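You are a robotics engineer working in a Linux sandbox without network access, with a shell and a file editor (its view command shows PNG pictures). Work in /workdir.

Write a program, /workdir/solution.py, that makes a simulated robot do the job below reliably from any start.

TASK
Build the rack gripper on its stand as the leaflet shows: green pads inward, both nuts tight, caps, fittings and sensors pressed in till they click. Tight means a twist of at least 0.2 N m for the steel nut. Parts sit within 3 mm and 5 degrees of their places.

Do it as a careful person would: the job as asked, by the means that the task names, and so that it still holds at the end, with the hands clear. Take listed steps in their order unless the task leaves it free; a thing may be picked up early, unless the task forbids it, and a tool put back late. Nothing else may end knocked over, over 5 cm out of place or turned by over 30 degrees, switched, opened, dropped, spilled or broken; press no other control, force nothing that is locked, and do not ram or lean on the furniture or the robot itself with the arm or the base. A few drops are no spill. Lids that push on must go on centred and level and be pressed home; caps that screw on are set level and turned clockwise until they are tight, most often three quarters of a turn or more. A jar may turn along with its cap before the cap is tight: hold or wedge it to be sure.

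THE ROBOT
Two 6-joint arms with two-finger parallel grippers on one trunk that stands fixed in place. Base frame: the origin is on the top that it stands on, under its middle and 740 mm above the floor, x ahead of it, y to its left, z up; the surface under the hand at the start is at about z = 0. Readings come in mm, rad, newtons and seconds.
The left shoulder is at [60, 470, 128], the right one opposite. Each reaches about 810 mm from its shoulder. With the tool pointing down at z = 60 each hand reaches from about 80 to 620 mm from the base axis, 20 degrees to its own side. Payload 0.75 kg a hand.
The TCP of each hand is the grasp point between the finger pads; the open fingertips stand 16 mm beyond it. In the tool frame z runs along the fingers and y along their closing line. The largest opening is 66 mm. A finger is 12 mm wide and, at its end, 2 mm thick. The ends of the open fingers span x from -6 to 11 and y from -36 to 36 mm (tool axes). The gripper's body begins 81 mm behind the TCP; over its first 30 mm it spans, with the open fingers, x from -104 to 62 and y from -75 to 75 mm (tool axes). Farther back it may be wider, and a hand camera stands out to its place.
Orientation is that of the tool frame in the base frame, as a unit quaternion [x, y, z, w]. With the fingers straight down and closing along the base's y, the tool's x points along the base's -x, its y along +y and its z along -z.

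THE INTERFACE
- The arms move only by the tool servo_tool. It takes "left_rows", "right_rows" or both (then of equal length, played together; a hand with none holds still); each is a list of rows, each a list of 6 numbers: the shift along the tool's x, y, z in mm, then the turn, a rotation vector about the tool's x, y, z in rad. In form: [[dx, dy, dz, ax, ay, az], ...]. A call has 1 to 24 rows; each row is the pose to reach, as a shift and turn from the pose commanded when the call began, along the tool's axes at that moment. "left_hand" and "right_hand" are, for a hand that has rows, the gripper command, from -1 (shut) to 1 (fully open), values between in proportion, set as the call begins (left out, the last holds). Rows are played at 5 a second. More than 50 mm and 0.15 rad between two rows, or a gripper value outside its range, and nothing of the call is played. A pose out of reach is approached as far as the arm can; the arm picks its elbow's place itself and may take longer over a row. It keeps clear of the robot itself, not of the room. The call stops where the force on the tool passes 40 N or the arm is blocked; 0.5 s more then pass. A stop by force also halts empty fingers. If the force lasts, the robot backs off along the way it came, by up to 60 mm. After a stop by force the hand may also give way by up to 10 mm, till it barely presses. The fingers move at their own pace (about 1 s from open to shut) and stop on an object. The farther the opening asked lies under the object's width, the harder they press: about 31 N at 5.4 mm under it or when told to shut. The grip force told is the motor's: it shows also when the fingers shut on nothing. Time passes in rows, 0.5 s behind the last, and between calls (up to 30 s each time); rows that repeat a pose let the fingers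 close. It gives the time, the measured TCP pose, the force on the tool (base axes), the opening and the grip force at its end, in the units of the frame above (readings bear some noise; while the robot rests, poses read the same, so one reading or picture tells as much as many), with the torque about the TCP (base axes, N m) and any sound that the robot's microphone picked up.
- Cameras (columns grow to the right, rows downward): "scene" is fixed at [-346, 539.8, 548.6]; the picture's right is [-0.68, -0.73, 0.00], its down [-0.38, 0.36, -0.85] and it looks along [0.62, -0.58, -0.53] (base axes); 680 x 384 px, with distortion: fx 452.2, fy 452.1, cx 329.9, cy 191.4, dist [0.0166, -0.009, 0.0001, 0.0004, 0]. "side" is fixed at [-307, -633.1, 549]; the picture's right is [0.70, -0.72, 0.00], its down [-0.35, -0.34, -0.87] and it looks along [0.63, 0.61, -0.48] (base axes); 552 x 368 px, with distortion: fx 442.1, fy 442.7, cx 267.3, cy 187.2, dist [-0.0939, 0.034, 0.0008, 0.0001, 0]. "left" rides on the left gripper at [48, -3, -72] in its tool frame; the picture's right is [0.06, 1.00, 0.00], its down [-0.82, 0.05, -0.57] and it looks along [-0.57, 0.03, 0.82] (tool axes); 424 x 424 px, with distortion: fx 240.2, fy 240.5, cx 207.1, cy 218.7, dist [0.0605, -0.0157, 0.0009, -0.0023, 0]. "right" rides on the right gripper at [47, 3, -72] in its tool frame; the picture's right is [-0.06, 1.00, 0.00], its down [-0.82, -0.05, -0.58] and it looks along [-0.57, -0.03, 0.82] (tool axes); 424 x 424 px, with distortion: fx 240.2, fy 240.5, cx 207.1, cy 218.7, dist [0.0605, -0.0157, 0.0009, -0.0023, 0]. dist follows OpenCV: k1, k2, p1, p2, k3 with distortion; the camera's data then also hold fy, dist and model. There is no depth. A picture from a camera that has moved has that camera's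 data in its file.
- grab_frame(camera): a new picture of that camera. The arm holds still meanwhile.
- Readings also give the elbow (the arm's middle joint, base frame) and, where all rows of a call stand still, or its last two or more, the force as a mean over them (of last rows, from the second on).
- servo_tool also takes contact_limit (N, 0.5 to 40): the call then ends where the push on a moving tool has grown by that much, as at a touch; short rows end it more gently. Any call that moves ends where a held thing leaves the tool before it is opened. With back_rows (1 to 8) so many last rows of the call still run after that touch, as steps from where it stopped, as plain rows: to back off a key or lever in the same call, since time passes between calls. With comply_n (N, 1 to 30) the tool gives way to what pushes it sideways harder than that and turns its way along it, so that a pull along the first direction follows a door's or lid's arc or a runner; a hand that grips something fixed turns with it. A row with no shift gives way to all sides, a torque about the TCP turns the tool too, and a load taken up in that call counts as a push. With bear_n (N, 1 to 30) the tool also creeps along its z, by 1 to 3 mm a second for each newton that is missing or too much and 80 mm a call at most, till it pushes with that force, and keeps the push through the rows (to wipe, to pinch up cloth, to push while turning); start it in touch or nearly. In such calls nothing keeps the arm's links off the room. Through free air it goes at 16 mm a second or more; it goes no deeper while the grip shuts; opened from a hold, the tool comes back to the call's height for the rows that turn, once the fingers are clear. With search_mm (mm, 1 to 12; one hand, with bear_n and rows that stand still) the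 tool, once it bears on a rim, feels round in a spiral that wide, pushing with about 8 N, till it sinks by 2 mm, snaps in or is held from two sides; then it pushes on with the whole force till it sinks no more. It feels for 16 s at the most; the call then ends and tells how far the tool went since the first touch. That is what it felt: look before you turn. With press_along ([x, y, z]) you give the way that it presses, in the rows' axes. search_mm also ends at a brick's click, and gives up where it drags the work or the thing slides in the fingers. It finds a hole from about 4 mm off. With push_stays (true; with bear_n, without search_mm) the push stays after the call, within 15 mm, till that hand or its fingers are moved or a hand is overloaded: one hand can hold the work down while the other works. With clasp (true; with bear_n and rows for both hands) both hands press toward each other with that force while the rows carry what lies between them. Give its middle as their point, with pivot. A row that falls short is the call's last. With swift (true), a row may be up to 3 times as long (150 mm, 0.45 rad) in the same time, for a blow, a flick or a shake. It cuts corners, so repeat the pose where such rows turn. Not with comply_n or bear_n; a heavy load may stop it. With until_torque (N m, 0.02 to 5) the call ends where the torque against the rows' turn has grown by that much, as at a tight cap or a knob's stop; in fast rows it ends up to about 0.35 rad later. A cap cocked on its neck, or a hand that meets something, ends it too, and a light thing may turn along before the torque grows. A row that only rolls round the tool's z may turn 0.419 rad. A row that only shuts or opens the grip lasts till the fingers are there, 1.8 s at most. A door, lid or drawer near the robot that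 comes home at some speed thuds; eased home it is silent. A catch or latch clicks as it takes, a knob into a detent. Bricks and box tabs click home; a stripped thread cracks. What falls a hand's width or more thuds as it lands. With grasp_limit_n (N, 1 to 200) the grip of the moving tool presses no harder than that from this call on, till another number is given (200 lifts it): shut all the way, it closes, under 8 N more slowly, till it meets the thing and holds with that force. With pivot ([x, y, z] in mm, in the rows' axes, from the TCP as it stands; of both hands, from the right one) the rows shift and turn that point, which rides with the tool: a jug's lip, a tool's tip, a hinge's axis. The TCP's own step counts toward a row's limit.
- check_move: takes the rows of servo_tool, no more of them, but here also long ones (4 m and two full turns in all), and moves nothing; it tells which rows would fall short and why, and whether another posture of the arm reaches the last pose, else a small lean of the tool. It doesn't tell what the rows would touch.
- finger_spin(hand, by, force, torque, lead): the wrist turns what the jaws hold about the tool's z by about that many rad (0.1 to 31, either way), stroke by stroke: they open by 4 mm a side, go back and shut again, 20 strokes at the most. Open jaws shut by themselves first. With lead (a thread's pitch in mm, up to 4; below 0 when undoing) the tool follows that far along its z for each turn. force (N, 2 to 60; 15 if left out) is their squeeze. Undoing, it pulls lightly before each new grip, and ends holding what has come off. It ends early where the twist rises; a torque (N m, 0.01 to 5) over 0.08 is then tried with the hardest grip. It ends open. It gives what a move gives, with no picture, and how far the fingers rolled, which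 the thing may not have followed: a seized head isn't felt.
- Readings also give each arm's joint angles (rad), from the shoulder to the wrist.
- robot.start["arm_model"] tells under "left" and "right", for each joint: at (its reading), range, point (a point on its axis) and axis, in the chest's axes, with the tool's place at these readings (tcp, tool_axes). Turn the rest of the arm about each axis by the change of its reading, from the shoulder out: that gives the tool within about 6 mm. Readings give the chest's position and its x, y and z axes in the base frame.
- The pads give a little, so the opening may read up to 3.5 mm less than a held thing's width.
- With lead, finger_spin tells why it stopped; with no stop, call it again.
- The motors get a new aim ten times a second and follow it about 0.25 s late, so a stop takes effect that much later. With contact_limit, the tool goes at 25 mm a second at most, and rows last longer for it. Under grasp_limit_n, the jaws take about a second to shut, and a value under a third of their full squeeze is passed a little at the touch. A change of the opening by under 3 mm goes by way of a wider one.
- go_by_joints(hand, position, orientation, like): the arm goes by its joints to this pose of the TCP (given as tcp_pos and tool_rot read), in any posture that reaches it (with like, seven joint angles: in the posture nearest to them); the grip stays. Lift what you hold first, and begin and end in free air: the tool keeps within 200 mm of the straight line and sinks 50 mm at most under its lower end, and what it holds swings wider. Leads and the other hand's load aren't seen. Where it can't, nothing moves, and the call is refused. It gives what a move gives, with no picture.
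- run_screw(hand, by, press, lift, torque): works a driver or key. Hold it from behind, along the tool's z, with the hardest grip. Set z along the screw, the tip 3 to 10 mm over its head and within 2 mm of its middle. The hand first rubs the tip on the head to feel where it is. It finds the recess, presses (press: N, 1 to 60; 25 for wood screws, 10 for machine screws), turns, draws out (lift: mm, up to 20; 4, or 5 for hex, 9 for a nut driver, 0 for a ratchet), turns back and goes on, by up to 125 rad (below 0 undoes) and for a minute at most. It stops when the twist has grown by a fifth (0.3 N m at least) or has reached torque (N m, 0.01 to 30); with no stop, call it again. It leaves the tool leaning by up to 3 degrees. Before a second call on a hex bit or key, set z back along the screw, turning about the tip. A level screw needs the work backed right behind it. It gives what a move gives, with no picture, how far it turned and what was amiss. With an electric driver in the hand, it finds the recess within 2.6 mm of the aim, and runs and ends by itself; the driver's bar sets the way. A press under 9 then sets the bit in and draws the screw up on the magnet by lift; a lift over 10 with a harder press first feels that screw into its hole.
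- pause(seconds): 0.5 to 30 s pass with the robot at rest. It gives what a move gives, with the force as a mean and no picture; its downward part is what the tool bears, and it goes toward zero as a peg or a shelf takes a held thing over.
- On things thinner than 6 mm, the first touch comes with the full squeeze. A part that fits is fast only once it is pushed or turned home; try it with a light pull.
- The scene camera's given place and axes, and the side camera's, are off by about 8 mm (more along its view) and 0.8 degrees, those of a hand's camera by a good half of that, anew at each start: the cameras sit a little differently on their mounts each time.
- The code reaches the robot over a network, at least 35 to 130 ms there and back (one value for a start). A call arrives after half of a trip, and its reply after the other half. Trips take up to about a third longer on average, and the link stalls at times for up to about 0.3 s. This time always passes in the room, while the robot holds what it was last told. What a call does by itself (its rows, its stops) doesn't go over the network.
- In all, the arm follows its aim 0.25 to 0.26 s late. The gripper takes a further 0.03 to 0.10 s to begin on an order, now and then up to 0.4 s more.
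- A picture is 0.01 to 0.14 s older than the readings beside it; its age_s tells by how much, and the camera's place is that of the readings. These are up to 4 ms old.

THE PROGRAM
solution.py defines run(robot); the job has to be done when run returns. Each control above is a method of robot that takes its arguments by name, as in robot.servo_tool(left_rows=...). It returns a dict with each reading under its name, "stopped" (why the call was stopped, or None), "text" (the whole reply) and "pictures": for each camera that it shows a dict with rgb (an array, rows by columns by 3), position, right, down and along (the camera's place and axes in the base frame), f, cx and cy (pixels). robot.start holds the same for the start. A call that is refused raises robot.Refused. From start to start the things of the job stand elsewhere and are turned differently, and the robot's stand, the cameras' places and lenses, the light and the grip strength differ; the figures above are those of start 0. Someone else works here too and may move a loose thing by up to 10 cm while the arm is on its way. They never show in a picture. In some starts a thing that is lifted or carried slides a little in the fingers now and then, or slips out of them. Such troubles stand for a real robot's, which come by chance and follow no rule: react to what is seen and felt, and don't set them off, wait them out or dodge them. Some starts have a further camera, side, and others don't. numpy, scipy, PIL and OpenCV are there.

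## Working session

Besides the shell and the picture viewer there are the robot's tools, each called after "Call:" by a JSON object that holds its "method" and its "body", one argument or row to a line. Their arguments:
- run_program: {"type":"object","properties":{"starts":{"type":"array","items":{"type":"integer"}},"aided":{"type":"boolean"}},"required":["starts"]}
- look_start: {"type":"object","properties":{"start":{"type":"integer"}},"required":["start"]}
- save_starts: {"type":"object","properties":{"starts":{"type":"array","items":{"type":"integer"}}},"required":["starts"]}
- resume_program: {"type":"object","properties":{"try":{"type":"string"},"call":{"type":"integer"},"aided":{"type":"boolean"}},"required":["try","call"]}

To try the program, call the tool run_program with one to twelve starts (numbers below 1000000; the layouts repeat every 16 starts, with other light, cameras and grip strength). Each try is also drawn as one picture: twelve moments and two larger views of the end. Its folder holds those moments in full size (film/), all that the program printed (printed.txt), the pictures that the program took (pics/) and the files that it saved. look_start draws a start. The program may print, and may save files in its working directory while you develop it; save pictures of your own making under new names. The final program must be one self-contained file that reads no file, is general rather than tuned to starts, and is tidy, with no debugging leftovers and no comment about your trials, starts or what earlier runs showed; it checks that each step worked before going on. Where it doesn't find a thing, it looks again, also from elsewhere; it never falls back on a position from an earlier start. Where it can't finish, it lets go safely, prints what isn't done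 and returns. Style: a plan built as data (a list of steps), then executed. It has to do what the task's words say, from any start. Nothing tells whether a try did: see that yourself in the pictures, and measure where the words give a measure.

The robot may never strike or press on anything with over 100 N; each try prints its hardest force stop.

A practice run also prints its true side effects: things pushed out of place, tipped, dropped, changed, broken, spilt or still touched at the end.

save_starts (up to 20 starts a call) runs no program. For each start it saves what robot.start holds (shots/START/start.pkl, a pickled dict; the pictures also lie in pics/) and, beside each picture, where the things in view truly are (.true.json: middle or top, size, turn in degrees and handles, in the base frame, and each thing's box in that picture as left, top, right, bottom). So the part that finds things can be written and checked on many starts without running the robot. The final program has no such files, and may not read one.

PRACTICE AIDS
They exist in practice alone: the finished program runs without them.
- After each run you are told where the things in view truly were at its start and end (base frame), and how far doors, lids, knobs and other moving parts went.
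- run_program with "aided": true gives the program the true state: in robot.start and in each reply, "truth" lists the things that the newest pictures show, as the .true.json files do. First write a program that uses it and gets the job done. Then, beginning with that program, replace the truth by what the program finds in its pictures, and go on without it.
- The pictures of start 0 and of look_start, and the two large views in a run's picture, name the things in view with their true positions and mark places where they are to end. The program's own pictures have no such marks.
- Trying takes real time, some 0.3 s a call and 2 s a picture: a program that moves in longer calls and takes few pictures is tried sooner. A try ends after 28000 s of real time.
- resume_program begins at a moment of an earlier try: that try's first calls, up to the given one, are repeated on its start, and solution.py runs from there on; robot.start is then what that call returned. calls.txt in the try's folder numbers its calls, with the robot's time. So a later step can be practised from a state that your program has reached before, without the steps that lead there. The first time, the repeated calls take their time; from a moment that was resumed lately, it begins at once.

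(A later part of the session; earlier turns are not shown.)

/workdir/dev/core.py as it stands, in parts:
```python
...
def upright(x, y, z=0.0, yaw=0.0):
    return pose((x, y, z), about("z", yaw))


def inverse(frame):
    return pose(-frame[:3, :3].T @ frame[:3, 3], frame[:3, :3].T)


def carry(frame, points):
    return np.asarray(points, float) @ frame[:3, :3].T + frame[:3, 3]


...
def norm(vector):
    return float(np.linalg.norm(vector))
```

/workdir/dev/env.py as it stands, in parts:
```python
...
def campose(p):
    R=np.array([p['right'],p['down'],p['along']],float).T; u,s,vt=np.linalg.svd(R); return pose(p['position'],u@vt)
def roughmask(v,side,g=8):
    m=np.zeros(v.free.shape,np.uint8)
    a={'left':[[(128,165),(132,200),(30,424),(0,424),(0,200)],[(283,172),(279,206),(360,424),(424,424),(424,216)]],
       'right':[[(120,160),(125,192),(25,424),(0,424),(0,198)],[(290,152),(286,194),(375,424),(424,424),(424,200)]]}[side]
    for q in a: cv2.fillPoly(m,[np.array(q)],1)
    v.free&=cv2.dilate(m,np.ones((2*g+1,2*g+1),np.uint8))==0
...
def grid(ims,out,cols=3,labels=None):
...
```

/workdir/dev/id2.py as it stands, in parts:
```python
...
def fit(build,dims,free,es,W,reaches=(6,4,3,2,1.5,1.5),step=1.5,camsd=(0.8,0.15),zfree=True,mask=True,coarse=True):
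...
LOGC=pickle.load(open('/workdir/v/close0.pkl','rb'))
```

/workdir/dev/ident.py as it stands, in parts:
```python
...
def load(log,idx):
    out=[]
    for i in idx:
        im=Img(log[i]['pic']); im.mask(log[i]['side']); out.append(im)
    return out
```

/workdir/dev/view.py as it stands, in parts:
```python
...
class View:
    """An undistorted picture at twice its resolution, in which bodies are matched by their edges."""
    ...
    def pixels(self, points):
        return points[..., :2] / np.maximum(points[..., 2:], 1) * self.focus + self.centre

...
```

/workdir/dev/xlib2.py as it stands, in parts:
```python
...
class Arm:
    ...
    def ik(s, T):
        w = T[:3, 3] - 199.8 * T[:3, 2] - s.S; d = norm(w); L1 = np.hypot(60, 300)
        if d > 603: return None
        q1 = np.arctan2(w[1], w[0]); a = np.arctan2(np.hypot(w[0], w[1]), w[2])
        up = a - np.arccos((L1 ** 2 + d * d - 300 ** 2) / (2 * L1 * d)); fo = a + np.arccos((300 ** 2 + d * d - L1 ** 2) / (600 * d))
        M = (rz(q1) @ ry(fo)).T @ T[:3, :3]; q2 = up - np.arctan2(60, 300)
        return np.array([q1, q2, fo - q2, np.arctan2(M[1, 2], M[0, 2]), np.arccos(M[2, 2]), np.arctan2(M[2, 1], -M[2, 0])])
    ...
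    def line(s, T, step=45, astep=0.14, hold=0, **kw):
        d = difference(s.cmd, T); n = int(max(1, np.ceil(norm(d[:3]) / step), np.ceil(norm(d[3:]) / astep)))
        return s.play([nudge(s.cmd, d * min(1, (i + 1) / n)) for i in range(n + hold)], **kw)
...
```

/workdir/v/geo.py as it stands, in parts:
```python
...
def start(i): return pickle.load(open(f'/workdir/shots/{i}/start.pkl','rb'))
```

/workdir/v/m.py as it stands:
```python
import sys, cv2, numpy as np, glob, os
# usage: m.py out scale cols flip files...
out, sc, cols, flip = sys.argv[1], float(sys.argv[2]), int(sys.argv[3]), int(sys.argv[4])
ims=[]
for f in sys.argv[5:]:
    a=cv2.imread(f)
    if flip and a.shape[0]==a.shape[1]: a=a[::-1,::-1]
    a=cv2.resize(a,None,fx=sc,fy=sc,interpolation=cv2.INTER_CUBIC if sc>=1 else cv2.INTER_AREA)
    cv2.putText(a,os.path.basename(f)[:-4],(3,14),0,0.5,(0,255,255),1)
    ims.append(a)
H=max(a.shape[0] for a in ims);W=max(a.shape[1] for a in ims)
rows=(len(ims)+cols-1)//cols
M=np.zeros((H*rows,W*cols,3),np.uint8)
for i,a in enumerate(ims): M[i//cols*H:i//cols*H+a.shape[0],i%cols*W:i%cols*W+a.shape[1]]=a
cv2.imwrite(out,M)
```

View /workdir/v/a.png

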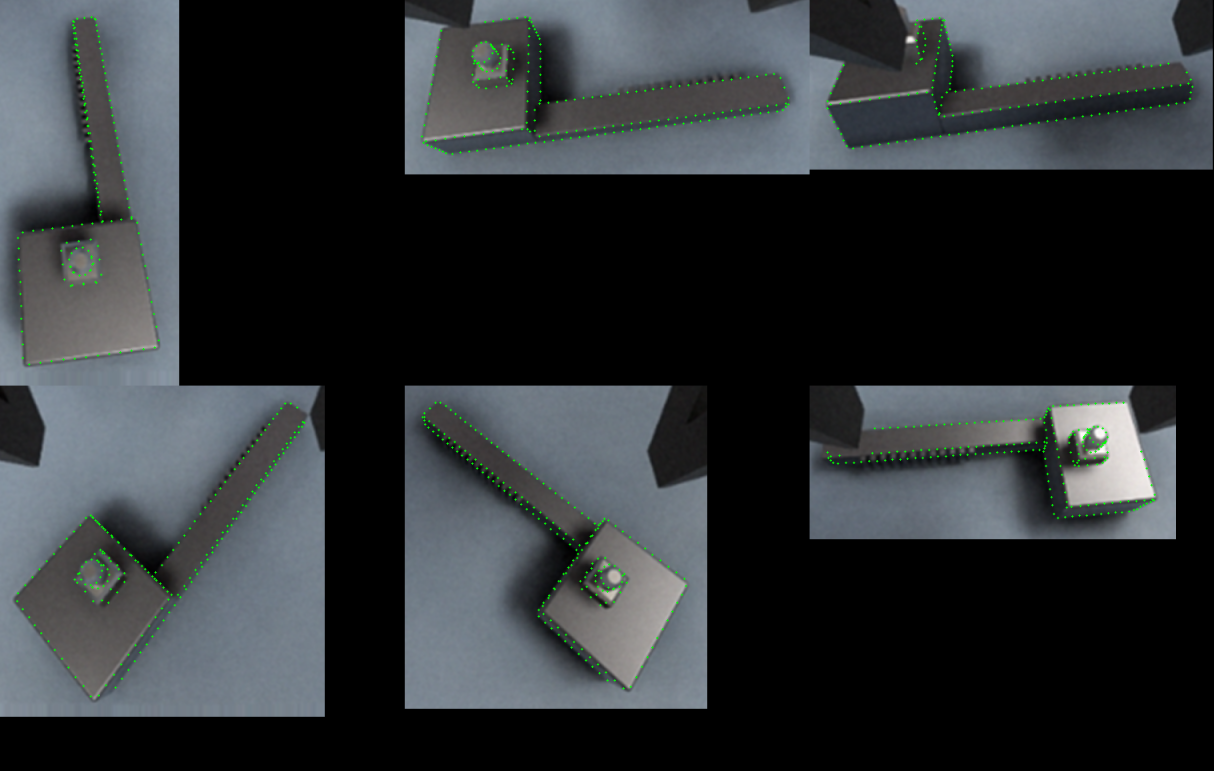

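```bash
cd /workdir; cat > dev/i6.py <<'E'
exec(open('/workdir/dev/id2.py').read())
ims=[]
for idx,p in [([10,11],(415,123,10)),([18,19],(118,107,14)),([20,21],(182,-135,8)),([29,30],(136,-38,20)),([31],(127,-114,8)),([29,30,31],(136,-38,20))]:
    for i in idx:
        e=LOGC[i]; v=View(e['pic']); c=carry(inverse(e['C']),p); u=v.pixels(c); r=int(26*240/c[2])
        a=cv2.getRectSubPix(np.clip(v.rgb,0,255).astype(np.uint8),(2*r,2*r),(float(u[0]),float(u[1])))[::-1,::-1,::-1]
        ims.append(cv2.resize(a,(380,380),interpolation=cv2.INTER_CUBIC)); print(i,e['tag'],c,e['C'][:3,3]-p)
grid(ims[:12],'v/a.png',4)
E
python3 dev/i6.py
```

```text
10 pinion [ -8.35 -45.63  99.92] [ -6.24  21.06 107.95]
11 pinion [-11.56 -17.6  127.3 ] [-47.04  91.31  78.1 ]
18 fitting [ -7.98 -50.8   97.28] [ -8.5   14.34 108.76]
19 fitting [-11.59 -17.4  117.59] [-69.45  64.82  72.39]
20 nut [ 226.89 -153.62   37.95] [  73.91 -244.92  105.23]
21 nut [264.59 -27.22 143.95] [   8.37 -291.23   81.16]
29 sensor [  2.72 -54.62 104.46] [ -0.1  -16.96 116.68]
30 sensor [ 14.77 -17.89 121.99] [-26.85 -94.93  75.42]
31 cap [  2.42 -53.24  98.34] [ -0.65 -15.1  110.83]
29 sensor [  2.72 -54.62 104.46] [ -0.1  -16.96 116.68]
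30 sensor [ 14.77 -17.89 121.99] [-26.85 -94.93  75.42]
31 cap [ 28.68  11.85 131.13] [ -9.65 -91.1   98.83]
```

View /workdir/v/a.png

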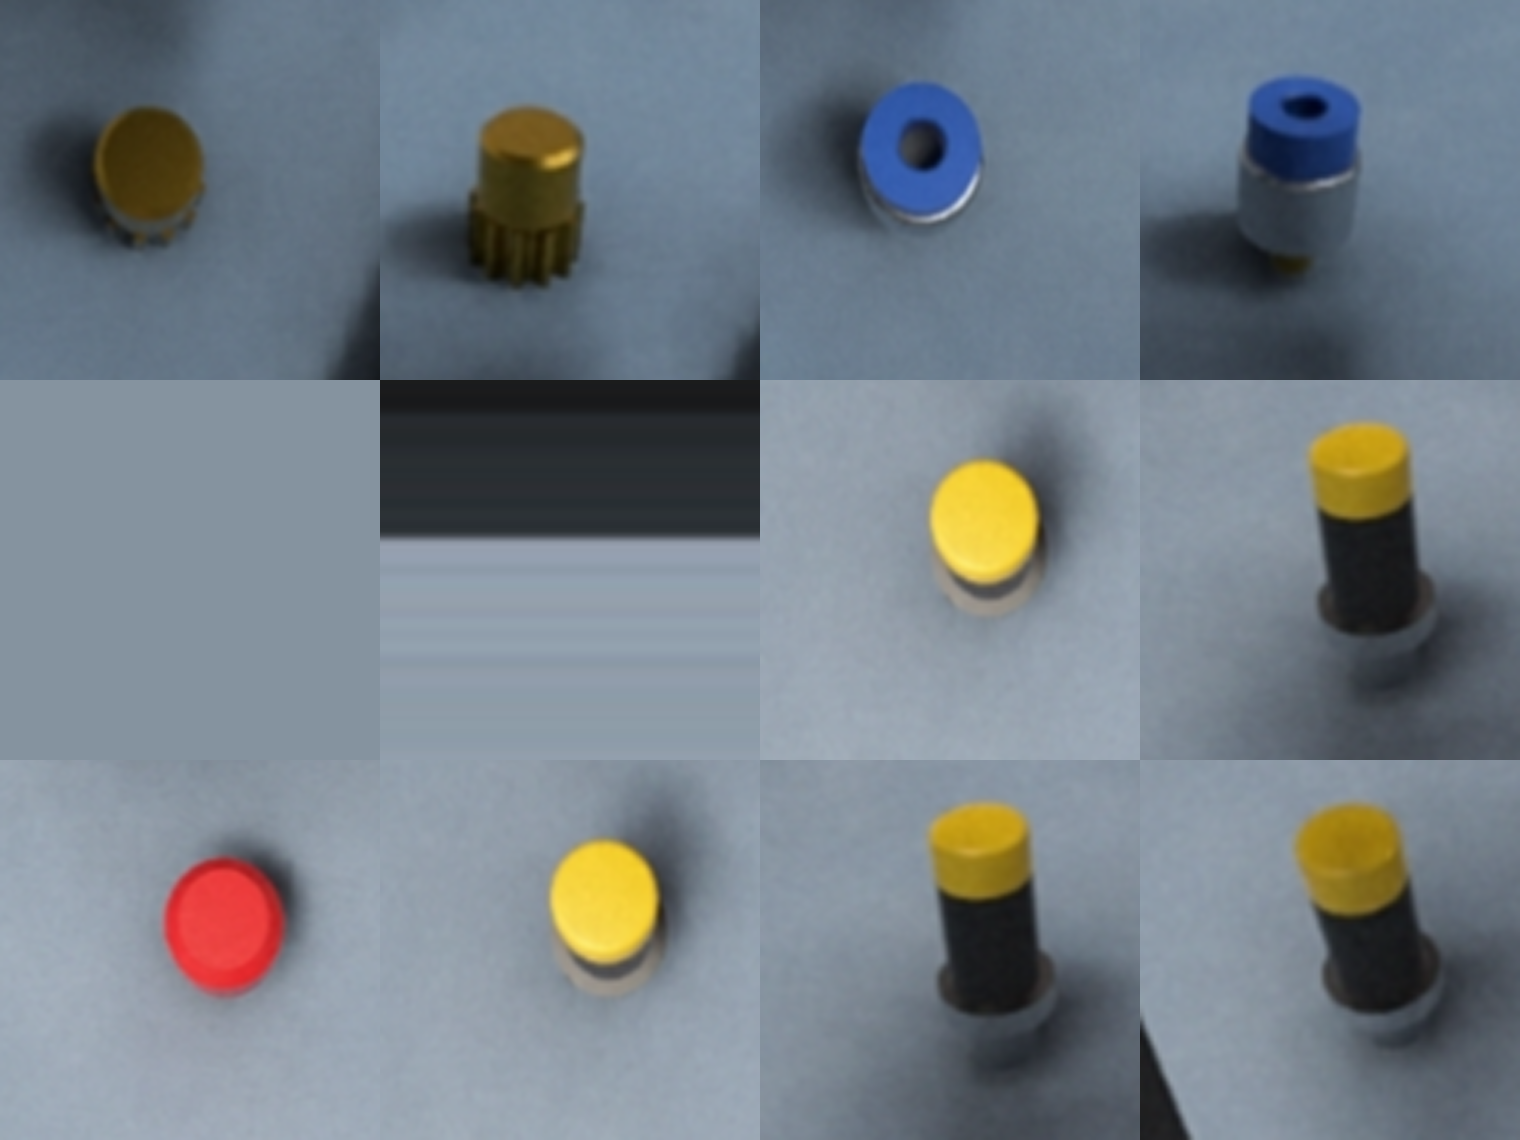

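```bash
cd /workdir; cat > dev/i7.py <<'E'
exec(open('/workdir/dev/id2.py').read())
ims=[]
R=(3,2,1.5,1.5,1.2)
f=lambda d:([rod(d['g'],0,d['h1']),rod(d['hub'],d['h1'],21)],[])
ims+=fit(f,dict(g=13,h1=9,hub=13),['g','h1','hub'],LOGC[10:12],upright(415,123),R,step=1)[2]
f=lambda d:([rod(d['s'],0,d['h0']),rod(17,d['h0'],d['h1']),rod(d['t'],d['h1'],28)],[rod(d['hole'],0,28)])
ims+=fit(f,dict(s=7,h0=8,h1=21,t=15,hole=6),['s','h0','h1','t','hole'],LOGC[18:20],upright(118,107),R,step=1)[2]
f=lambda d:([rod(d['D'],0,16)],[rod(d['hole'],0,16)])
ims+=fit(f,dict(D=26,hole=7),['D','hole'],LOGC[20:22],upright(263,-384),R,step=1)[2]
f=lambda d:([rod(d['s'],0,d['h0']),rod(17,d['h0'],d['h1']),rod(d['t'],d['h1'],40)],[rod(d['t'],0,d['y'])])
ims+=fit(f,dict(s=10,h0=10,h1=13,t=13,y=33),['s','h0','h1','t','y'],LOGC[29:32],upright(136,-38),R,step=1)[2]
f=lambda d:([rod(16,0,d['h']),rod(d['t'],d['h'],16)],[])
ims+=fit(f,dict(h=14.5,t=13),['h','t'],LOGC[29:32],upright(127,-114),R,step=1)[2] if 0 else fit(f,dict(h=14.5,t=13),['h','t'],LOGC[31:32],upright(127,-114),R,step=1)[2]
grid(ims,'v/a.png',4)
E
python3 dev/i7.py
```

```text
res 0.13 [419.42 126.55  -1.55] 14.2 {'g': 12.85, 'h1': 11.04, 'hub': 13.65}
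res 0.115 [121.26 109.87  -0.45] -5.3 {'s': 5.85, 'h0': 8.44, 'h1': 20.7, 't': 15.29, 'hole': 6.17}
res 0.106 [ 267.87 -383.92   -2.74] 1.1 {'D': 27.32, 'hole': 6.67}
res 0.09 [140.89 -41.83  -1.33] 9.8 {'s': 10.0, 'h0': 12.83, 'h1': 12.85, 't': 12.26, 'y': 33.66}
res 0.232 [ 132.05 -114.89   -0.01] 47.3 {'h': 18.3, 't': 13.0}
```

View /workdir/v/a.png

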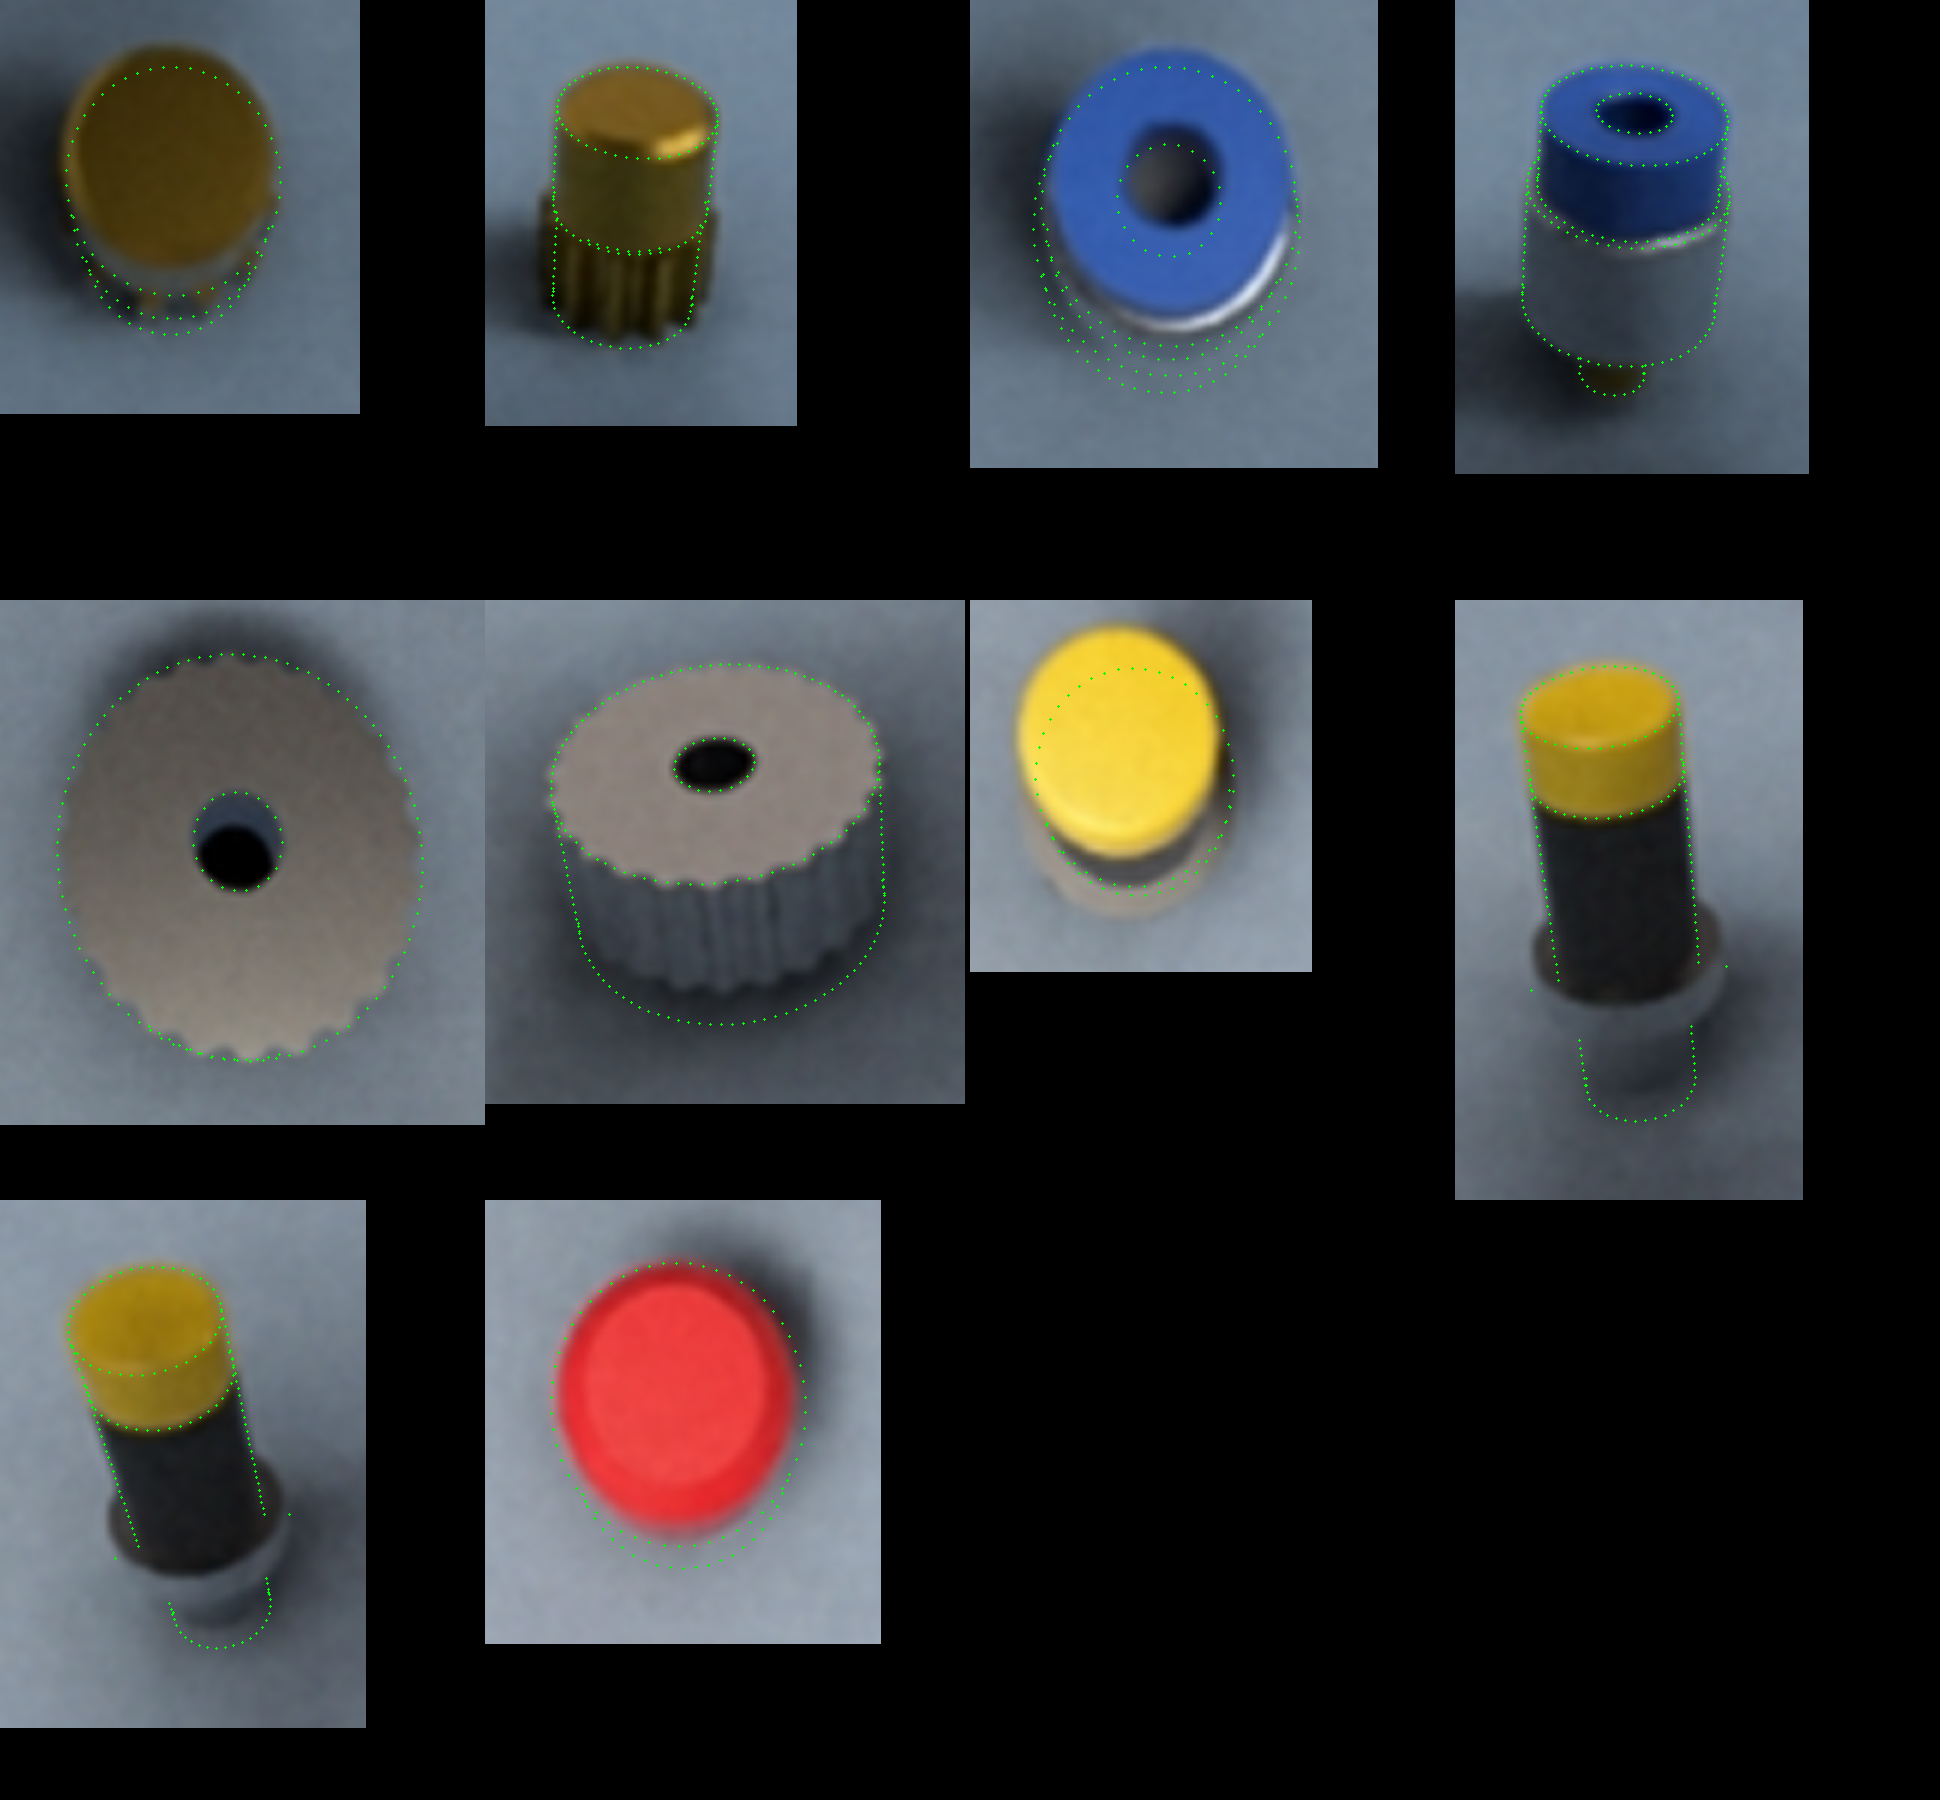

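```bash
cd /workdir; cat > dev/k3.py <<'E'
exec(open('/workdir/dev/env.py').read())
np.set_printoptions(precision=1,suppress=True,linewidth=200)
for st in (0,16):
    log=pickle.load(open(f'/workdir/runs/006_start{st}/log.pkl','rb'))
    exec(open('/workdir/dev/xlib2.py').read())
    class R: start=pickle.load(open('/workdir/shots/0/start.pkl','rb'))
    a=Arm(R,'left'); np.set_printoptions(precision=1,suppress=True,linewidth=200)
    for j in range(6):
        es=[e for e in log if e['tag']==f'step{j}']; q0=es[-1]['qc'][j]
        print(j,'cmd',np.array([e['qc'][j]-q0 for e in es])*1000); print('  got',np.array([a.ik(e['T'])[j]-q0 for e in es])*1000)
    print(np.array([(a.ik(e['T'])-e['qc'])*1000 for e in log if e['tag']=='pause']))
    es=[e for e in log if e['tag']=='cal' and e['side']=='left']
    for p,e in list(zip(es,es[1:]))[:10]: print((e['qc']-p['qc'])*1000,(a.ik(e['T'])-e['qc'])*1000, e['F'])
print(log[0]['rep']['text'])
E
python3 dev/k3.py
```

```text
0 cmd [ 3.  6.  9. 12. 15. 18. 15. 12.  9.  6.  3.  0. -3. -6. -9.  0.]
  got [-0.5  3.1  5.  11.3 14.5 15.4 15.6 15.5 13.6 12.2  7.9  1.5  0.3 -4.6 -5.2 -1.6]
1 cmd [  4.   8.  12.  16.  20.  24.  20.  16.  12.   8.   4.   0.  -4.  -8. -12.   0.]
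  got [-2.7 -0.2  0.7  1.9  9.7 13.5 14.  14.3 14.6 13.6 13.5 14.  13.9 13.1 13.1 12.2]
2 cmd [  5.  10.  15.  20.  25.  30.  25.  20.  15.  10.   5.   0.  -5. -10. -15.   0.]
  got [-3.4 -1.4 10.7 13.  15.  28.  29.1 25.5 24.2 19.1 12.6 10.5  2.2 -5.3 -6.3 -5.8]
3 cmd [  8.  16.  24.  32.  40.  48.  40.  32.  24.  16.   8.   0.  -8. -16. -24.   0.]
  got [  9.5  12.6  18.3  30.   35.7  43.   45.8  37.2  30.   19.9  12.6   5.7  -1.6  -8.8 -14.9  -1.9]
4 cmd [  8.  16.  24.  32.  40.  48.  40.  32.  24.  16.   8.   0.  -8. -16. -24.   0.]
  got [  4.1  10.8  19.3  24.   42.2  47.   44.4  41.9  29.9  30.5  16.3  13.5  -3.8 -10.7 -12.2   1.2]
5 cmd [  8.  16.  24.  32.  40.  48.  40.  32.  24.  16.   8.   0.  -8. -16. -24.   0.]
  got [  5.2  13.4  19.8  26.2  34.5  41.6  41.4  35.2  32.6  18.1  13.8   2.   -2.4  -4.8 -23.1  -3.4]
[[ 0.5  4.   2.9 -0.6  0.2 -1.5]
 [ 0.7  3.4  3.7 -0.6  0.1 -1.3]
 [ 0.7  3.3  3.4 -0.6  0.5 -1.3]
 [ 0.3  3.7  2.7 -0.6  0.7 -1.7]]
[-262.4 -278.1  308.   316.1   -3.9  344.9] [ -3.3  35.2 -19.4   5.3   7.   -8. ] [  1.2 -18.8   3.7]
[  94.7 -364.1  649.3   33.  -431.8  362.8] [ -9.3  25.7 -17.7   4.8  18.   -8.9] [  0.6 -12.5   2.9]
[ 68.2  -1.7  47.8 -24.  -90.9 143.4] [ -3.3  18.3 -11.1   2.4   9.6  -5.2] [  1.7 -12.1   2.3]
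[  50.8  232.4 -558.4 -178.9  411.3   65.1] [-11.5  -8.    5.2  11.2  -4.   -7.9] [-3.6 14.1 -7.6]
[ 323.3  457.3 -520.8 -178.9  165.9  100.6] [-5.7 -4.2 -2.6  4.1  3.2 -4.5] [-13.7  20.3  -7.9]
[ -511.9 -1250.6  1299.    356.3  -351.4    95.9] [-14.    4.2  -4.2  10.7   8.8 -16.4] [ 0.8 -7.5  7. ]
[  78.2  295.8   89.5   -8.6 -442.9  102.8] [-13.5 -20.8   1.4  12.5   8.7 -13.7] [-1.6 -1.4  5.7]
[  74.3 -224.6  101.7  -29.3  114.2   56.9] [-14.5  -1.8   6.   11.   -6.  -18.6] [  0.2 -10.6   2.4]
[  36.1 -266.    79.  -141.4  120.6  366. ] [-15.1  -7.7   2.7  12.8  -4.6 -18.3] [ 0.4 -8.6  4.1]
[ 243.4  485.4 -357.8 -111.8  -38.2  246.2] [ -7.9 -21.6  14.    7.    5.4  -8.2] [-5.6  7.4 -3.4]
0 cmd [ 3.  6.  9. 12. 15. 18. 15. 12.  9.  6.  3.  0. -3. -6. -9.  0.]
  got [-0.5  0.6  6.   7.5 10.6 14.2 14.5 14.6 12.1  8.5  5.6  2.6  0.4 -3.9 -6.3 -4.8]
1 cmd [  4.   8.  12.  16.  20.  24.  20.  16.  12.   8.   4.   0.  -4.  -8. -12.   0.]
  got [-3.9 -3.3  2.8  7.5  7.7 15.9 16.4 16.9 17.2 17.2 15.4 15.8 15.9 15.9 14.  13.2]
2 cmd [  5.  10.  15.  20.  25.  30.  25.  20.  15.  10.   5.   0.  -5. -10. -15.   0.]
  got [ -0.9  -1.6   8.4  13.5  20.   23.7  24.2  25.3  25.2  15.4  16.8  10.2   1.1  -0.9 -10.1  -5.8]
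3 cmd [  8.  16.  24.  32.  40.  48.  40.  32.  24.  16.   8.   0.  -8. -16. -24.   0.]
  got [  8.2  17.   18.3  34.4  37.3  53.   44.5  38.8  33.1  24.3  17.    9.8   1.2  -6.  -14.9  -0.3]
4 cmd [  8.  16.  24.  32.  40.  48.  40.  32.  24.  16.   8.   0.  -8. -16. -24.   0.]
  got [  1.    7.5  19.8  31.7  35.8  46.7  45.4  44.   32.1  31.2  13.6   4.9  -3.2 -10.4 -15.1  -7.5]
5 cmd [  8.  16.  24.  32.  40.  48.  40.  32.  24.  16.   8.   0.  -8. -16. -24.   0.]
  got [ -0.9  10.   12.6  21.1  31.5  40.2  41.   34.5  30.1  21.4  13.2   0.7  -6.4 -10.9 -19.7  -3.7]
[[-0.9  6.  -0.5  3.5 -0.1 -3.5]
 [-1.3  5.1  0.9  3.5 -0.7 -4. ]
 [-1.1  5.2  0.3  3.5 -0.2 -3.8]
 [-1.1  5.1 -0.1  3.5  0.4 -3.8]]
[-262.4 -278.1  308.   316.1   -3.9  344.9] [ -1.7  36.6 -17.2   5.2   7.   -7. ] [  1.2 -18.6   4.9]
[  94.7 -364.1  649.3   33.  -431.8  362.8] [ -8.5  25.7 -13.9   7.7  16.1 -11.9] [  0.6 -13.2   2.9]
[ 68.2  -1.7  47.8 -24.  -90.9 143.4] [-10.1  16.7  -5.6  15.6   8.9 -15.2] [  1.4 -12.4   2.9]
[  50.8  232.4 -558.4 -178.9  411.3   65.1] [ -8.5 -14.2  15.3  10.6  -3.9  -5.2] [-4.1 14.1 -8.5]
[ 323.3  457.3 -520.8 -178.9  165.9  100.6] [ -2.6 -14.9  18.5   3.   -8.7  -3.1] [-13.3  20.1  -8.9]
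[ -511.9 -1250.6  1299.    356.3  -351.4    95.9] [-14.7   6.6  -6.2  15.7   9.2 -19.3] [-0.1 -8.9  6.5]
[  78.2  295.8   89.5   -8.6 -442.9  102.8] [-13.3 -15.1  -5.4  17.1  13.2 -19.3] [-1.3 -1.5  6.3]
[  74.3 -224.6  101.7  -29.3  114.2   56.9] [-14.6   2.4  -1.5  14.6  -0.2 -18.8] [  0.7 -10.6   2.1]
[  36.1 -266.    79.  -141.4  120.6  366. ] [-16.7  -6.7   2.2  16.9  -3.5 -16.2] [ 1.1 -7.5  3. ]
[ 243.4  485.4 -357.8 -111.8  -38.2  246.2] [-11.  -18.5  15.9  11.9   3.1 -13.9] [-6.4  8.3 -3.9]
time: 4.2
left_tcp_pos: [217.9, -26.5, 164.4]
left_tool_rot: [-0.35, 0.937, -0.002, 0.004]
left_ft_force: [-6.0, 21.7, -7.8]
left_ft_torque: [-0.29, 0.0, -0.04]
left_grip_width: 66.0
left_grasp_force: 0.1
left_joint angles: [1.265, 0.613, 0.0, 0.876, -0.007, 1.649, 1.981]
left_elbow: [126.1, 258.9, 338.8]
right_tcp_pos: [231.7, -399.7, 250.5]
right_tool_rot: [-0.172, 0.985, 0.005, 0.004]
right_ft_force: [5.6, 3.7, 3.8]
right_ft_torque: [0.01, -0.11, -0.06]
right_grip_width: 66.0
right_grasp_force: 0.1
right_joint angles: [0.38, -0.578, 0.0, 2.019, 0.009, 1.689, 0.035]
right_elbow: [-46.1, -511.9, 412.0]
left joints allow a turn about the tool's z of: [4.887, -1.047]
chest position: [0.1, 0.1, 128.0]
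chest axes: [[1.0, 0.0, 0.0], [0.0, 1.0, 0.0], [0.0, 0.0, 1.0]]
```

```bash
cd /workdir; cat > dev/o1.py <<'E'
exec(open('/workdir/dev/env.py').read())
ims=[]
for st in range(16):
    S=pickle.load(open(f'/workdir/shots/{st}/start.pkl','rb')); acc=np.zeros((280,400,3)); W=np.zeros((280,400))+1e-6
    xs,ys=np.meshgrid(750-np.arange(280)*2.5,500-np.arange(400)*2.5,indexing='ij'); P=np.stack([xs,ys,0*xs+5],-1)
    for side in('left','right'):
        v=View(S['pictures'][side]); roughmask(v,side); c=carry(inverse(campose(S['pictures'][side])),P); uv=v.pixels(c).astype(np.float32)
        w=cv2.remap(v.free.astype(np.float32),uv[...,0],uv[...,1],0)*(c[...,2]>10)/np.linalg.norm(c,axis=2)**8*1e20
        acc+=cv2.remap(v.rgb,uv[...,0],uv[...,1],1)*w[...,None]; W+=w
    a=np.clip(acc/W[...,None],0,255).astype(np.uint8)[:,:,::-1].copy()
    for x in range(100,751,100): cv2.line(a,(0,(750-x)*2//5),(400,(750-x)*2//5),(0,160,0),1) if x in(300,500) else cv2.line(a,(0,(750-x)*2//5),(8,(750-x)*2//5),(0,255,0),1)
    cv2.line(a,(200,0),(200,280),(0,160,0),1)
    ims.append(a); print(st,list(S['pictures']),S['left_tcp_pos'],S['right_tcp_pos'])
grid(ims,'v/a.png',4,list(range(16)))
E
python3 dev/o1.py
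```

```text
0 ['scene', 'right', 'left', 'side'] [322.5, 146.9, 216.1] [332.6, -122.4, 261.4]
1 ['scene', 'right', 'left', 'side'] [344.9, 82.5, 215.1] [313.5, -164.7, 240.3]
2 ['scene', 'right', 'left', 'side'] [284.5, 58.3, 264.4] [358.9, -271.5, 270.6]
3 ['scene', 'right', 'left', 'side'] [333.2, 121.5, 250.6] [360.9, -211.4, 217.4]
4 ['scene', 'right', 'left', 'side'] [289.2, 18.3, 215.5] [387.0, -254.5, 217.1]
5 ['scene', 'right', 'left', 'side'] [341.5, 94.9, 253.3] [307.7, -175.7, 275.4]
6 ['scene', 'right', 'left', 'side'] [336.4, 111.6, 215.9] [369.1, -197.3, 216.9]
7 ['scene', 'right', 'left', 'side'] [344.6, 81.7, 216.0] [325.1, -264.0, 293.3]
8 ['scene', 'right', 'left', 'side'] [350.8, 51.0, 215.6] [308.6, -173.9, 268.3]
9 ['scene', 'right', 'left', 'side'] [351.3, 45.0, 215.1] [371.2, -313.8, 252.3]
10 ['scene', 'right', 'left', 'side'] [335.2, 114.2, 216.1] [362.1, -209.2, 217.3]
11 ['scene', 'right', 'left', 'side'] [368.8, 198.1, 216.8] [347.2, -69.4, 215.1]
12 ['scene', 'right', 'left', 'side'] [346.0, 77.2, 214.9] [304.2, -182.2, 244.4]
13 ['scene', 'right', 'left', 'side'] [352.5, 39.6, 214.7] [290.5, -202.9, 312.6]
14 ['scene', 'right', 'left', 'side'] [340.8, 96.7, 215.9] [359.9, -212.9, 217.2]
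15 ['scene', 'right', 'left', 'side'] [352.8, 34.1, 214.1] [374.2, -255.9, 218.1]
```

View /workdir/v/a.png

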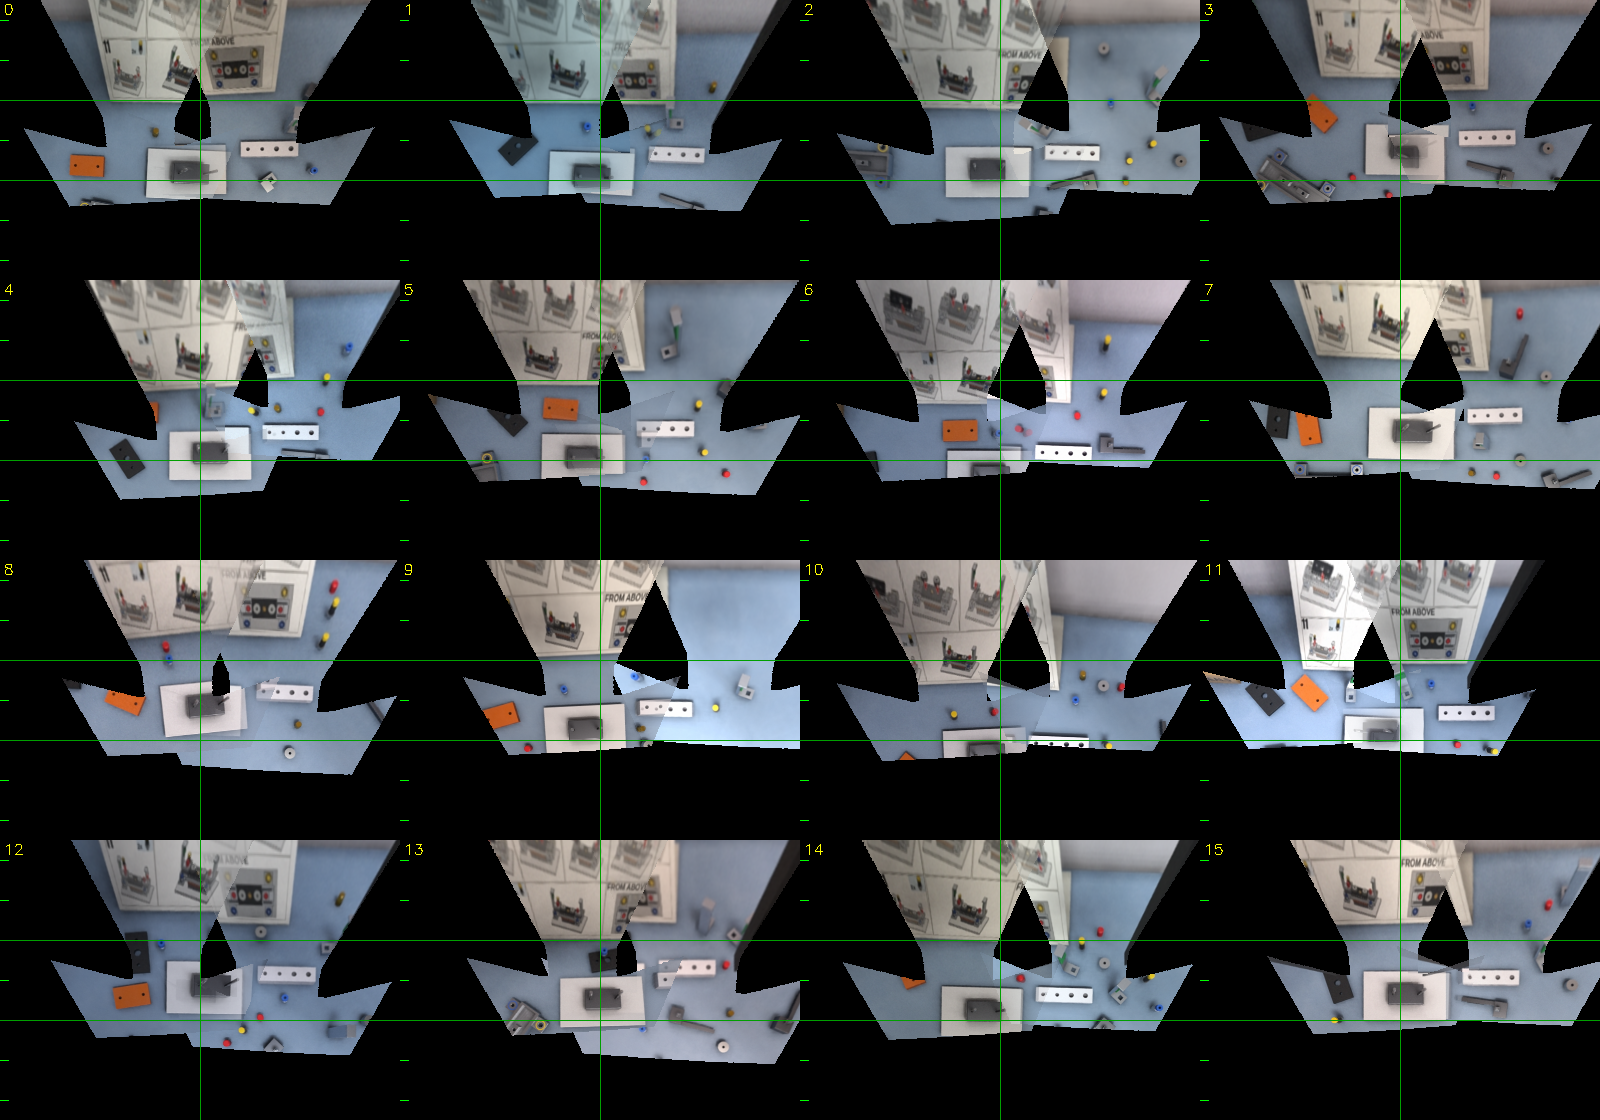

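```bash
cd /workdir; python3 - <<'E'
import pickle
S=pickle.load(open('shots/0/start.pkl','rb'))
for k,v in S.items():
    if k not in('pictures','text'): print(k,v)
print({k:v for k,v in S['pictures']['left'].items() if k!='rgb'})
l=pickle.load(open('runs/006_start0/log.pkl','rb'))
for e in l[1:5]: print(e['rep']['left_tcp_pos'],e['rep']['left_tool_rot'],e['rep']['left_joint angles'],{k:v for k,v in e['pic'].items() if k in('position','right','age_s')})
E
python3 v/m.py v/a.png 1.2 2 0 shots/0/pics/000_scene.png shots/0/pics/000_side.png shots/10/pics/000_scene.png shots/10/pics/000_side.png shots/6/pics/000_scene.png shots/6/pics/000_side.png
```

```text
stopped None
time 0.0
left_tcp_pos [322.5, 146.9, 216.1]
left_tool_rot [0.0, 1.0, 0.005, -0.003]
left_ft_force [0.1, -0.6, -0.1]
left_ft_torque [-0.03, 0.02, 0.04]
left_grip_width 66.0
left_grasp_force 0.0
left_joint angles [0.888, 0.204, 0.0, 1.346, 0.0, 1.606, 0.887]
left_elbow [135.1, 378.0, 410.0]
right_tcp_pos [332.6, -122.4, 261.4]
right_tool_rot [-0.001, 1.0, -0.005, -0.003]
right_ft_force [-0.3, -0.5, 0.2]
right_ft_torque [0.01, 0.02, 0.0]
right_grip_width 66.0
right_grasp_force 0.1
right_joint angles [0.906, 0.325, 0.0, 1.019, 0.0, 1.812, 0.904]
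right_elbow [154.1, -350.2, 392.9]
chest position [-0.1, -0.1, 127.9]
chest axes [[1.0, 0.0, 0.0], [0.0, 1.0, 0.0], [0.0, 0.0, 1.0]]
arm_model {'left': {'at': [0.88855, 0.20385, 0.0, 1.34635, -0.00017, 1.60518, 0.88698], 'range': [[-3.05433, 3.05433], [-1.81514, 1.22173], [0.0, 0.0], [0.03491, 3.10669], [-3.05433, 3.05433], [-1.8326, 2.19911], [-3.05433, 3.05433]], 'point': [[60.0, 470.0, -48.0], [60.0, 470.0, 0.0], [60.0, 470.0, 0.0], [135.1, 377.6, 281.8], [261.1, 222.4, 285.9], [324.2, 144.8, 288.0], [323.3, 145.9, 183.2]], 'axis': [[0.0, 0.0, -1.0], [0.7762, 0.6305, 0.0], [0.0, 0.0, 0.0], [0.7762, 0.6305, 0.0], [-0.6304, 0.776, -0.0206], [0.7762, 0.6305, 0.0003], [0.0085, -0.0108, 0.9999]], 'slides': [False, False, False, False, False, False, False], 'tcp': [322.6, 146.9, 88.2], 'tool_axes': [[-1.0, 0.0007, 0.0077], [0.0008, 0.9999, 0.0108], [-0.0077, 0.0108, -0.9999]]}, 'right': {'at': [0.90652, 0.32393, 0.0, 1.01892, -0.0007, 1.81148, 0.90408], 'range': [[-3.05433, 3.05433], [-1.81514, 1.22173], [0.0, 0.0], [0.03491, 3.10669], [-3.05433, 3.05433], [-1.8326, 2.19911], [-3.05433, 3.05433]], 'point': [[60.0, -470.0, -48.0], [60.0, -470.0, 0.0], [60.0, -470.0, 0.0], [153.7, -350.4, 265.5], [273.8, -197.0, 310.7], [333.8, -120.3, 333.3], [333.1, -121.4, 228.6]], 'axis': [[0.0, 0.0, 1.0], [-0.7873, 0.6165, 0.0], [0.0, 0.0, 0.0], [-0.7873, 0.6165, 0.0], [0.6006, 0.767, 0.226], [-0.7872, 0.6166, -0.0006], [-0.0074, -0.0104, -0.9999]], 'slides': [False, False, False, False, False, False, False], 'tcp': [332.4, -122.4, 133.6], 'tool_axes': [[-1.0, -0.0015, 0.0066], [-0.0015, 0.9999, -0.0104], [-0.0066, -0.0104, -0.9999]]}}
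{'position': array([276.2, 141.7, 288.2]), 'right': array([-0.0571,  0.9983,  0.0099]), 'down': array([0.8206, 0.0413, 0.5699]), 'along': array([ 0.5686,  0.0407, -0.8216]), 'f': 240.2, 'cx': 207.1, 'cy': 218.7, 'fy': 240.5, 'dist': array([ 0.0605, -0.0157,  0.0009, -0.0023,  0.    ]), 'model': 'radial', 'age_s': 0.05}
[141.2, 17.0, 207.8] [-0.069, 0.984, 0.021, 0.16] [1.531, 0.38, 0.0, 1.148, -0.321, 1.662, 1.649] {'position': array([ 75.3,   1.7, 260.2]), 'right': array([-1.970e-01,  9.804e-01, -2.000e-04]), 'age_s': 0.047}
[173.1, 107.1, 170.1] [0.125, 0.977, -0.011, 0.175] [1.442, 0.005, 0.0, 1.801, -0.354, 1.241, 1.288] {'position': array([105.6, 118.9, 220.9]), 'right': array([0.1942, 0.981 , 0.0013]), 'age_s': 0.034}
[193.7, 110.7, 156.7] [0.168, 0.971, -0.022, 0.168] [1.368, -0.003, 0.0, 1.857, -0.328, 1.14, 1.138] {'position': array([128.4, 128.8, 208.1]), 'right': array([ 0.2829,  0.9591, -0.0071]), 'age_s': 0.029}
[196.3, 55.3, 229.8] [0.122, 0.989, -0.012, 0.089] [1.325, 0.204, 0.0, 1.312, -0.157, 1.541, 1.077] {'position': array([138.6,  65.3, 291.9]), 'right': array([ 0.1861,  0.9825, -0.0131]), 'age_s': 0.025}
```

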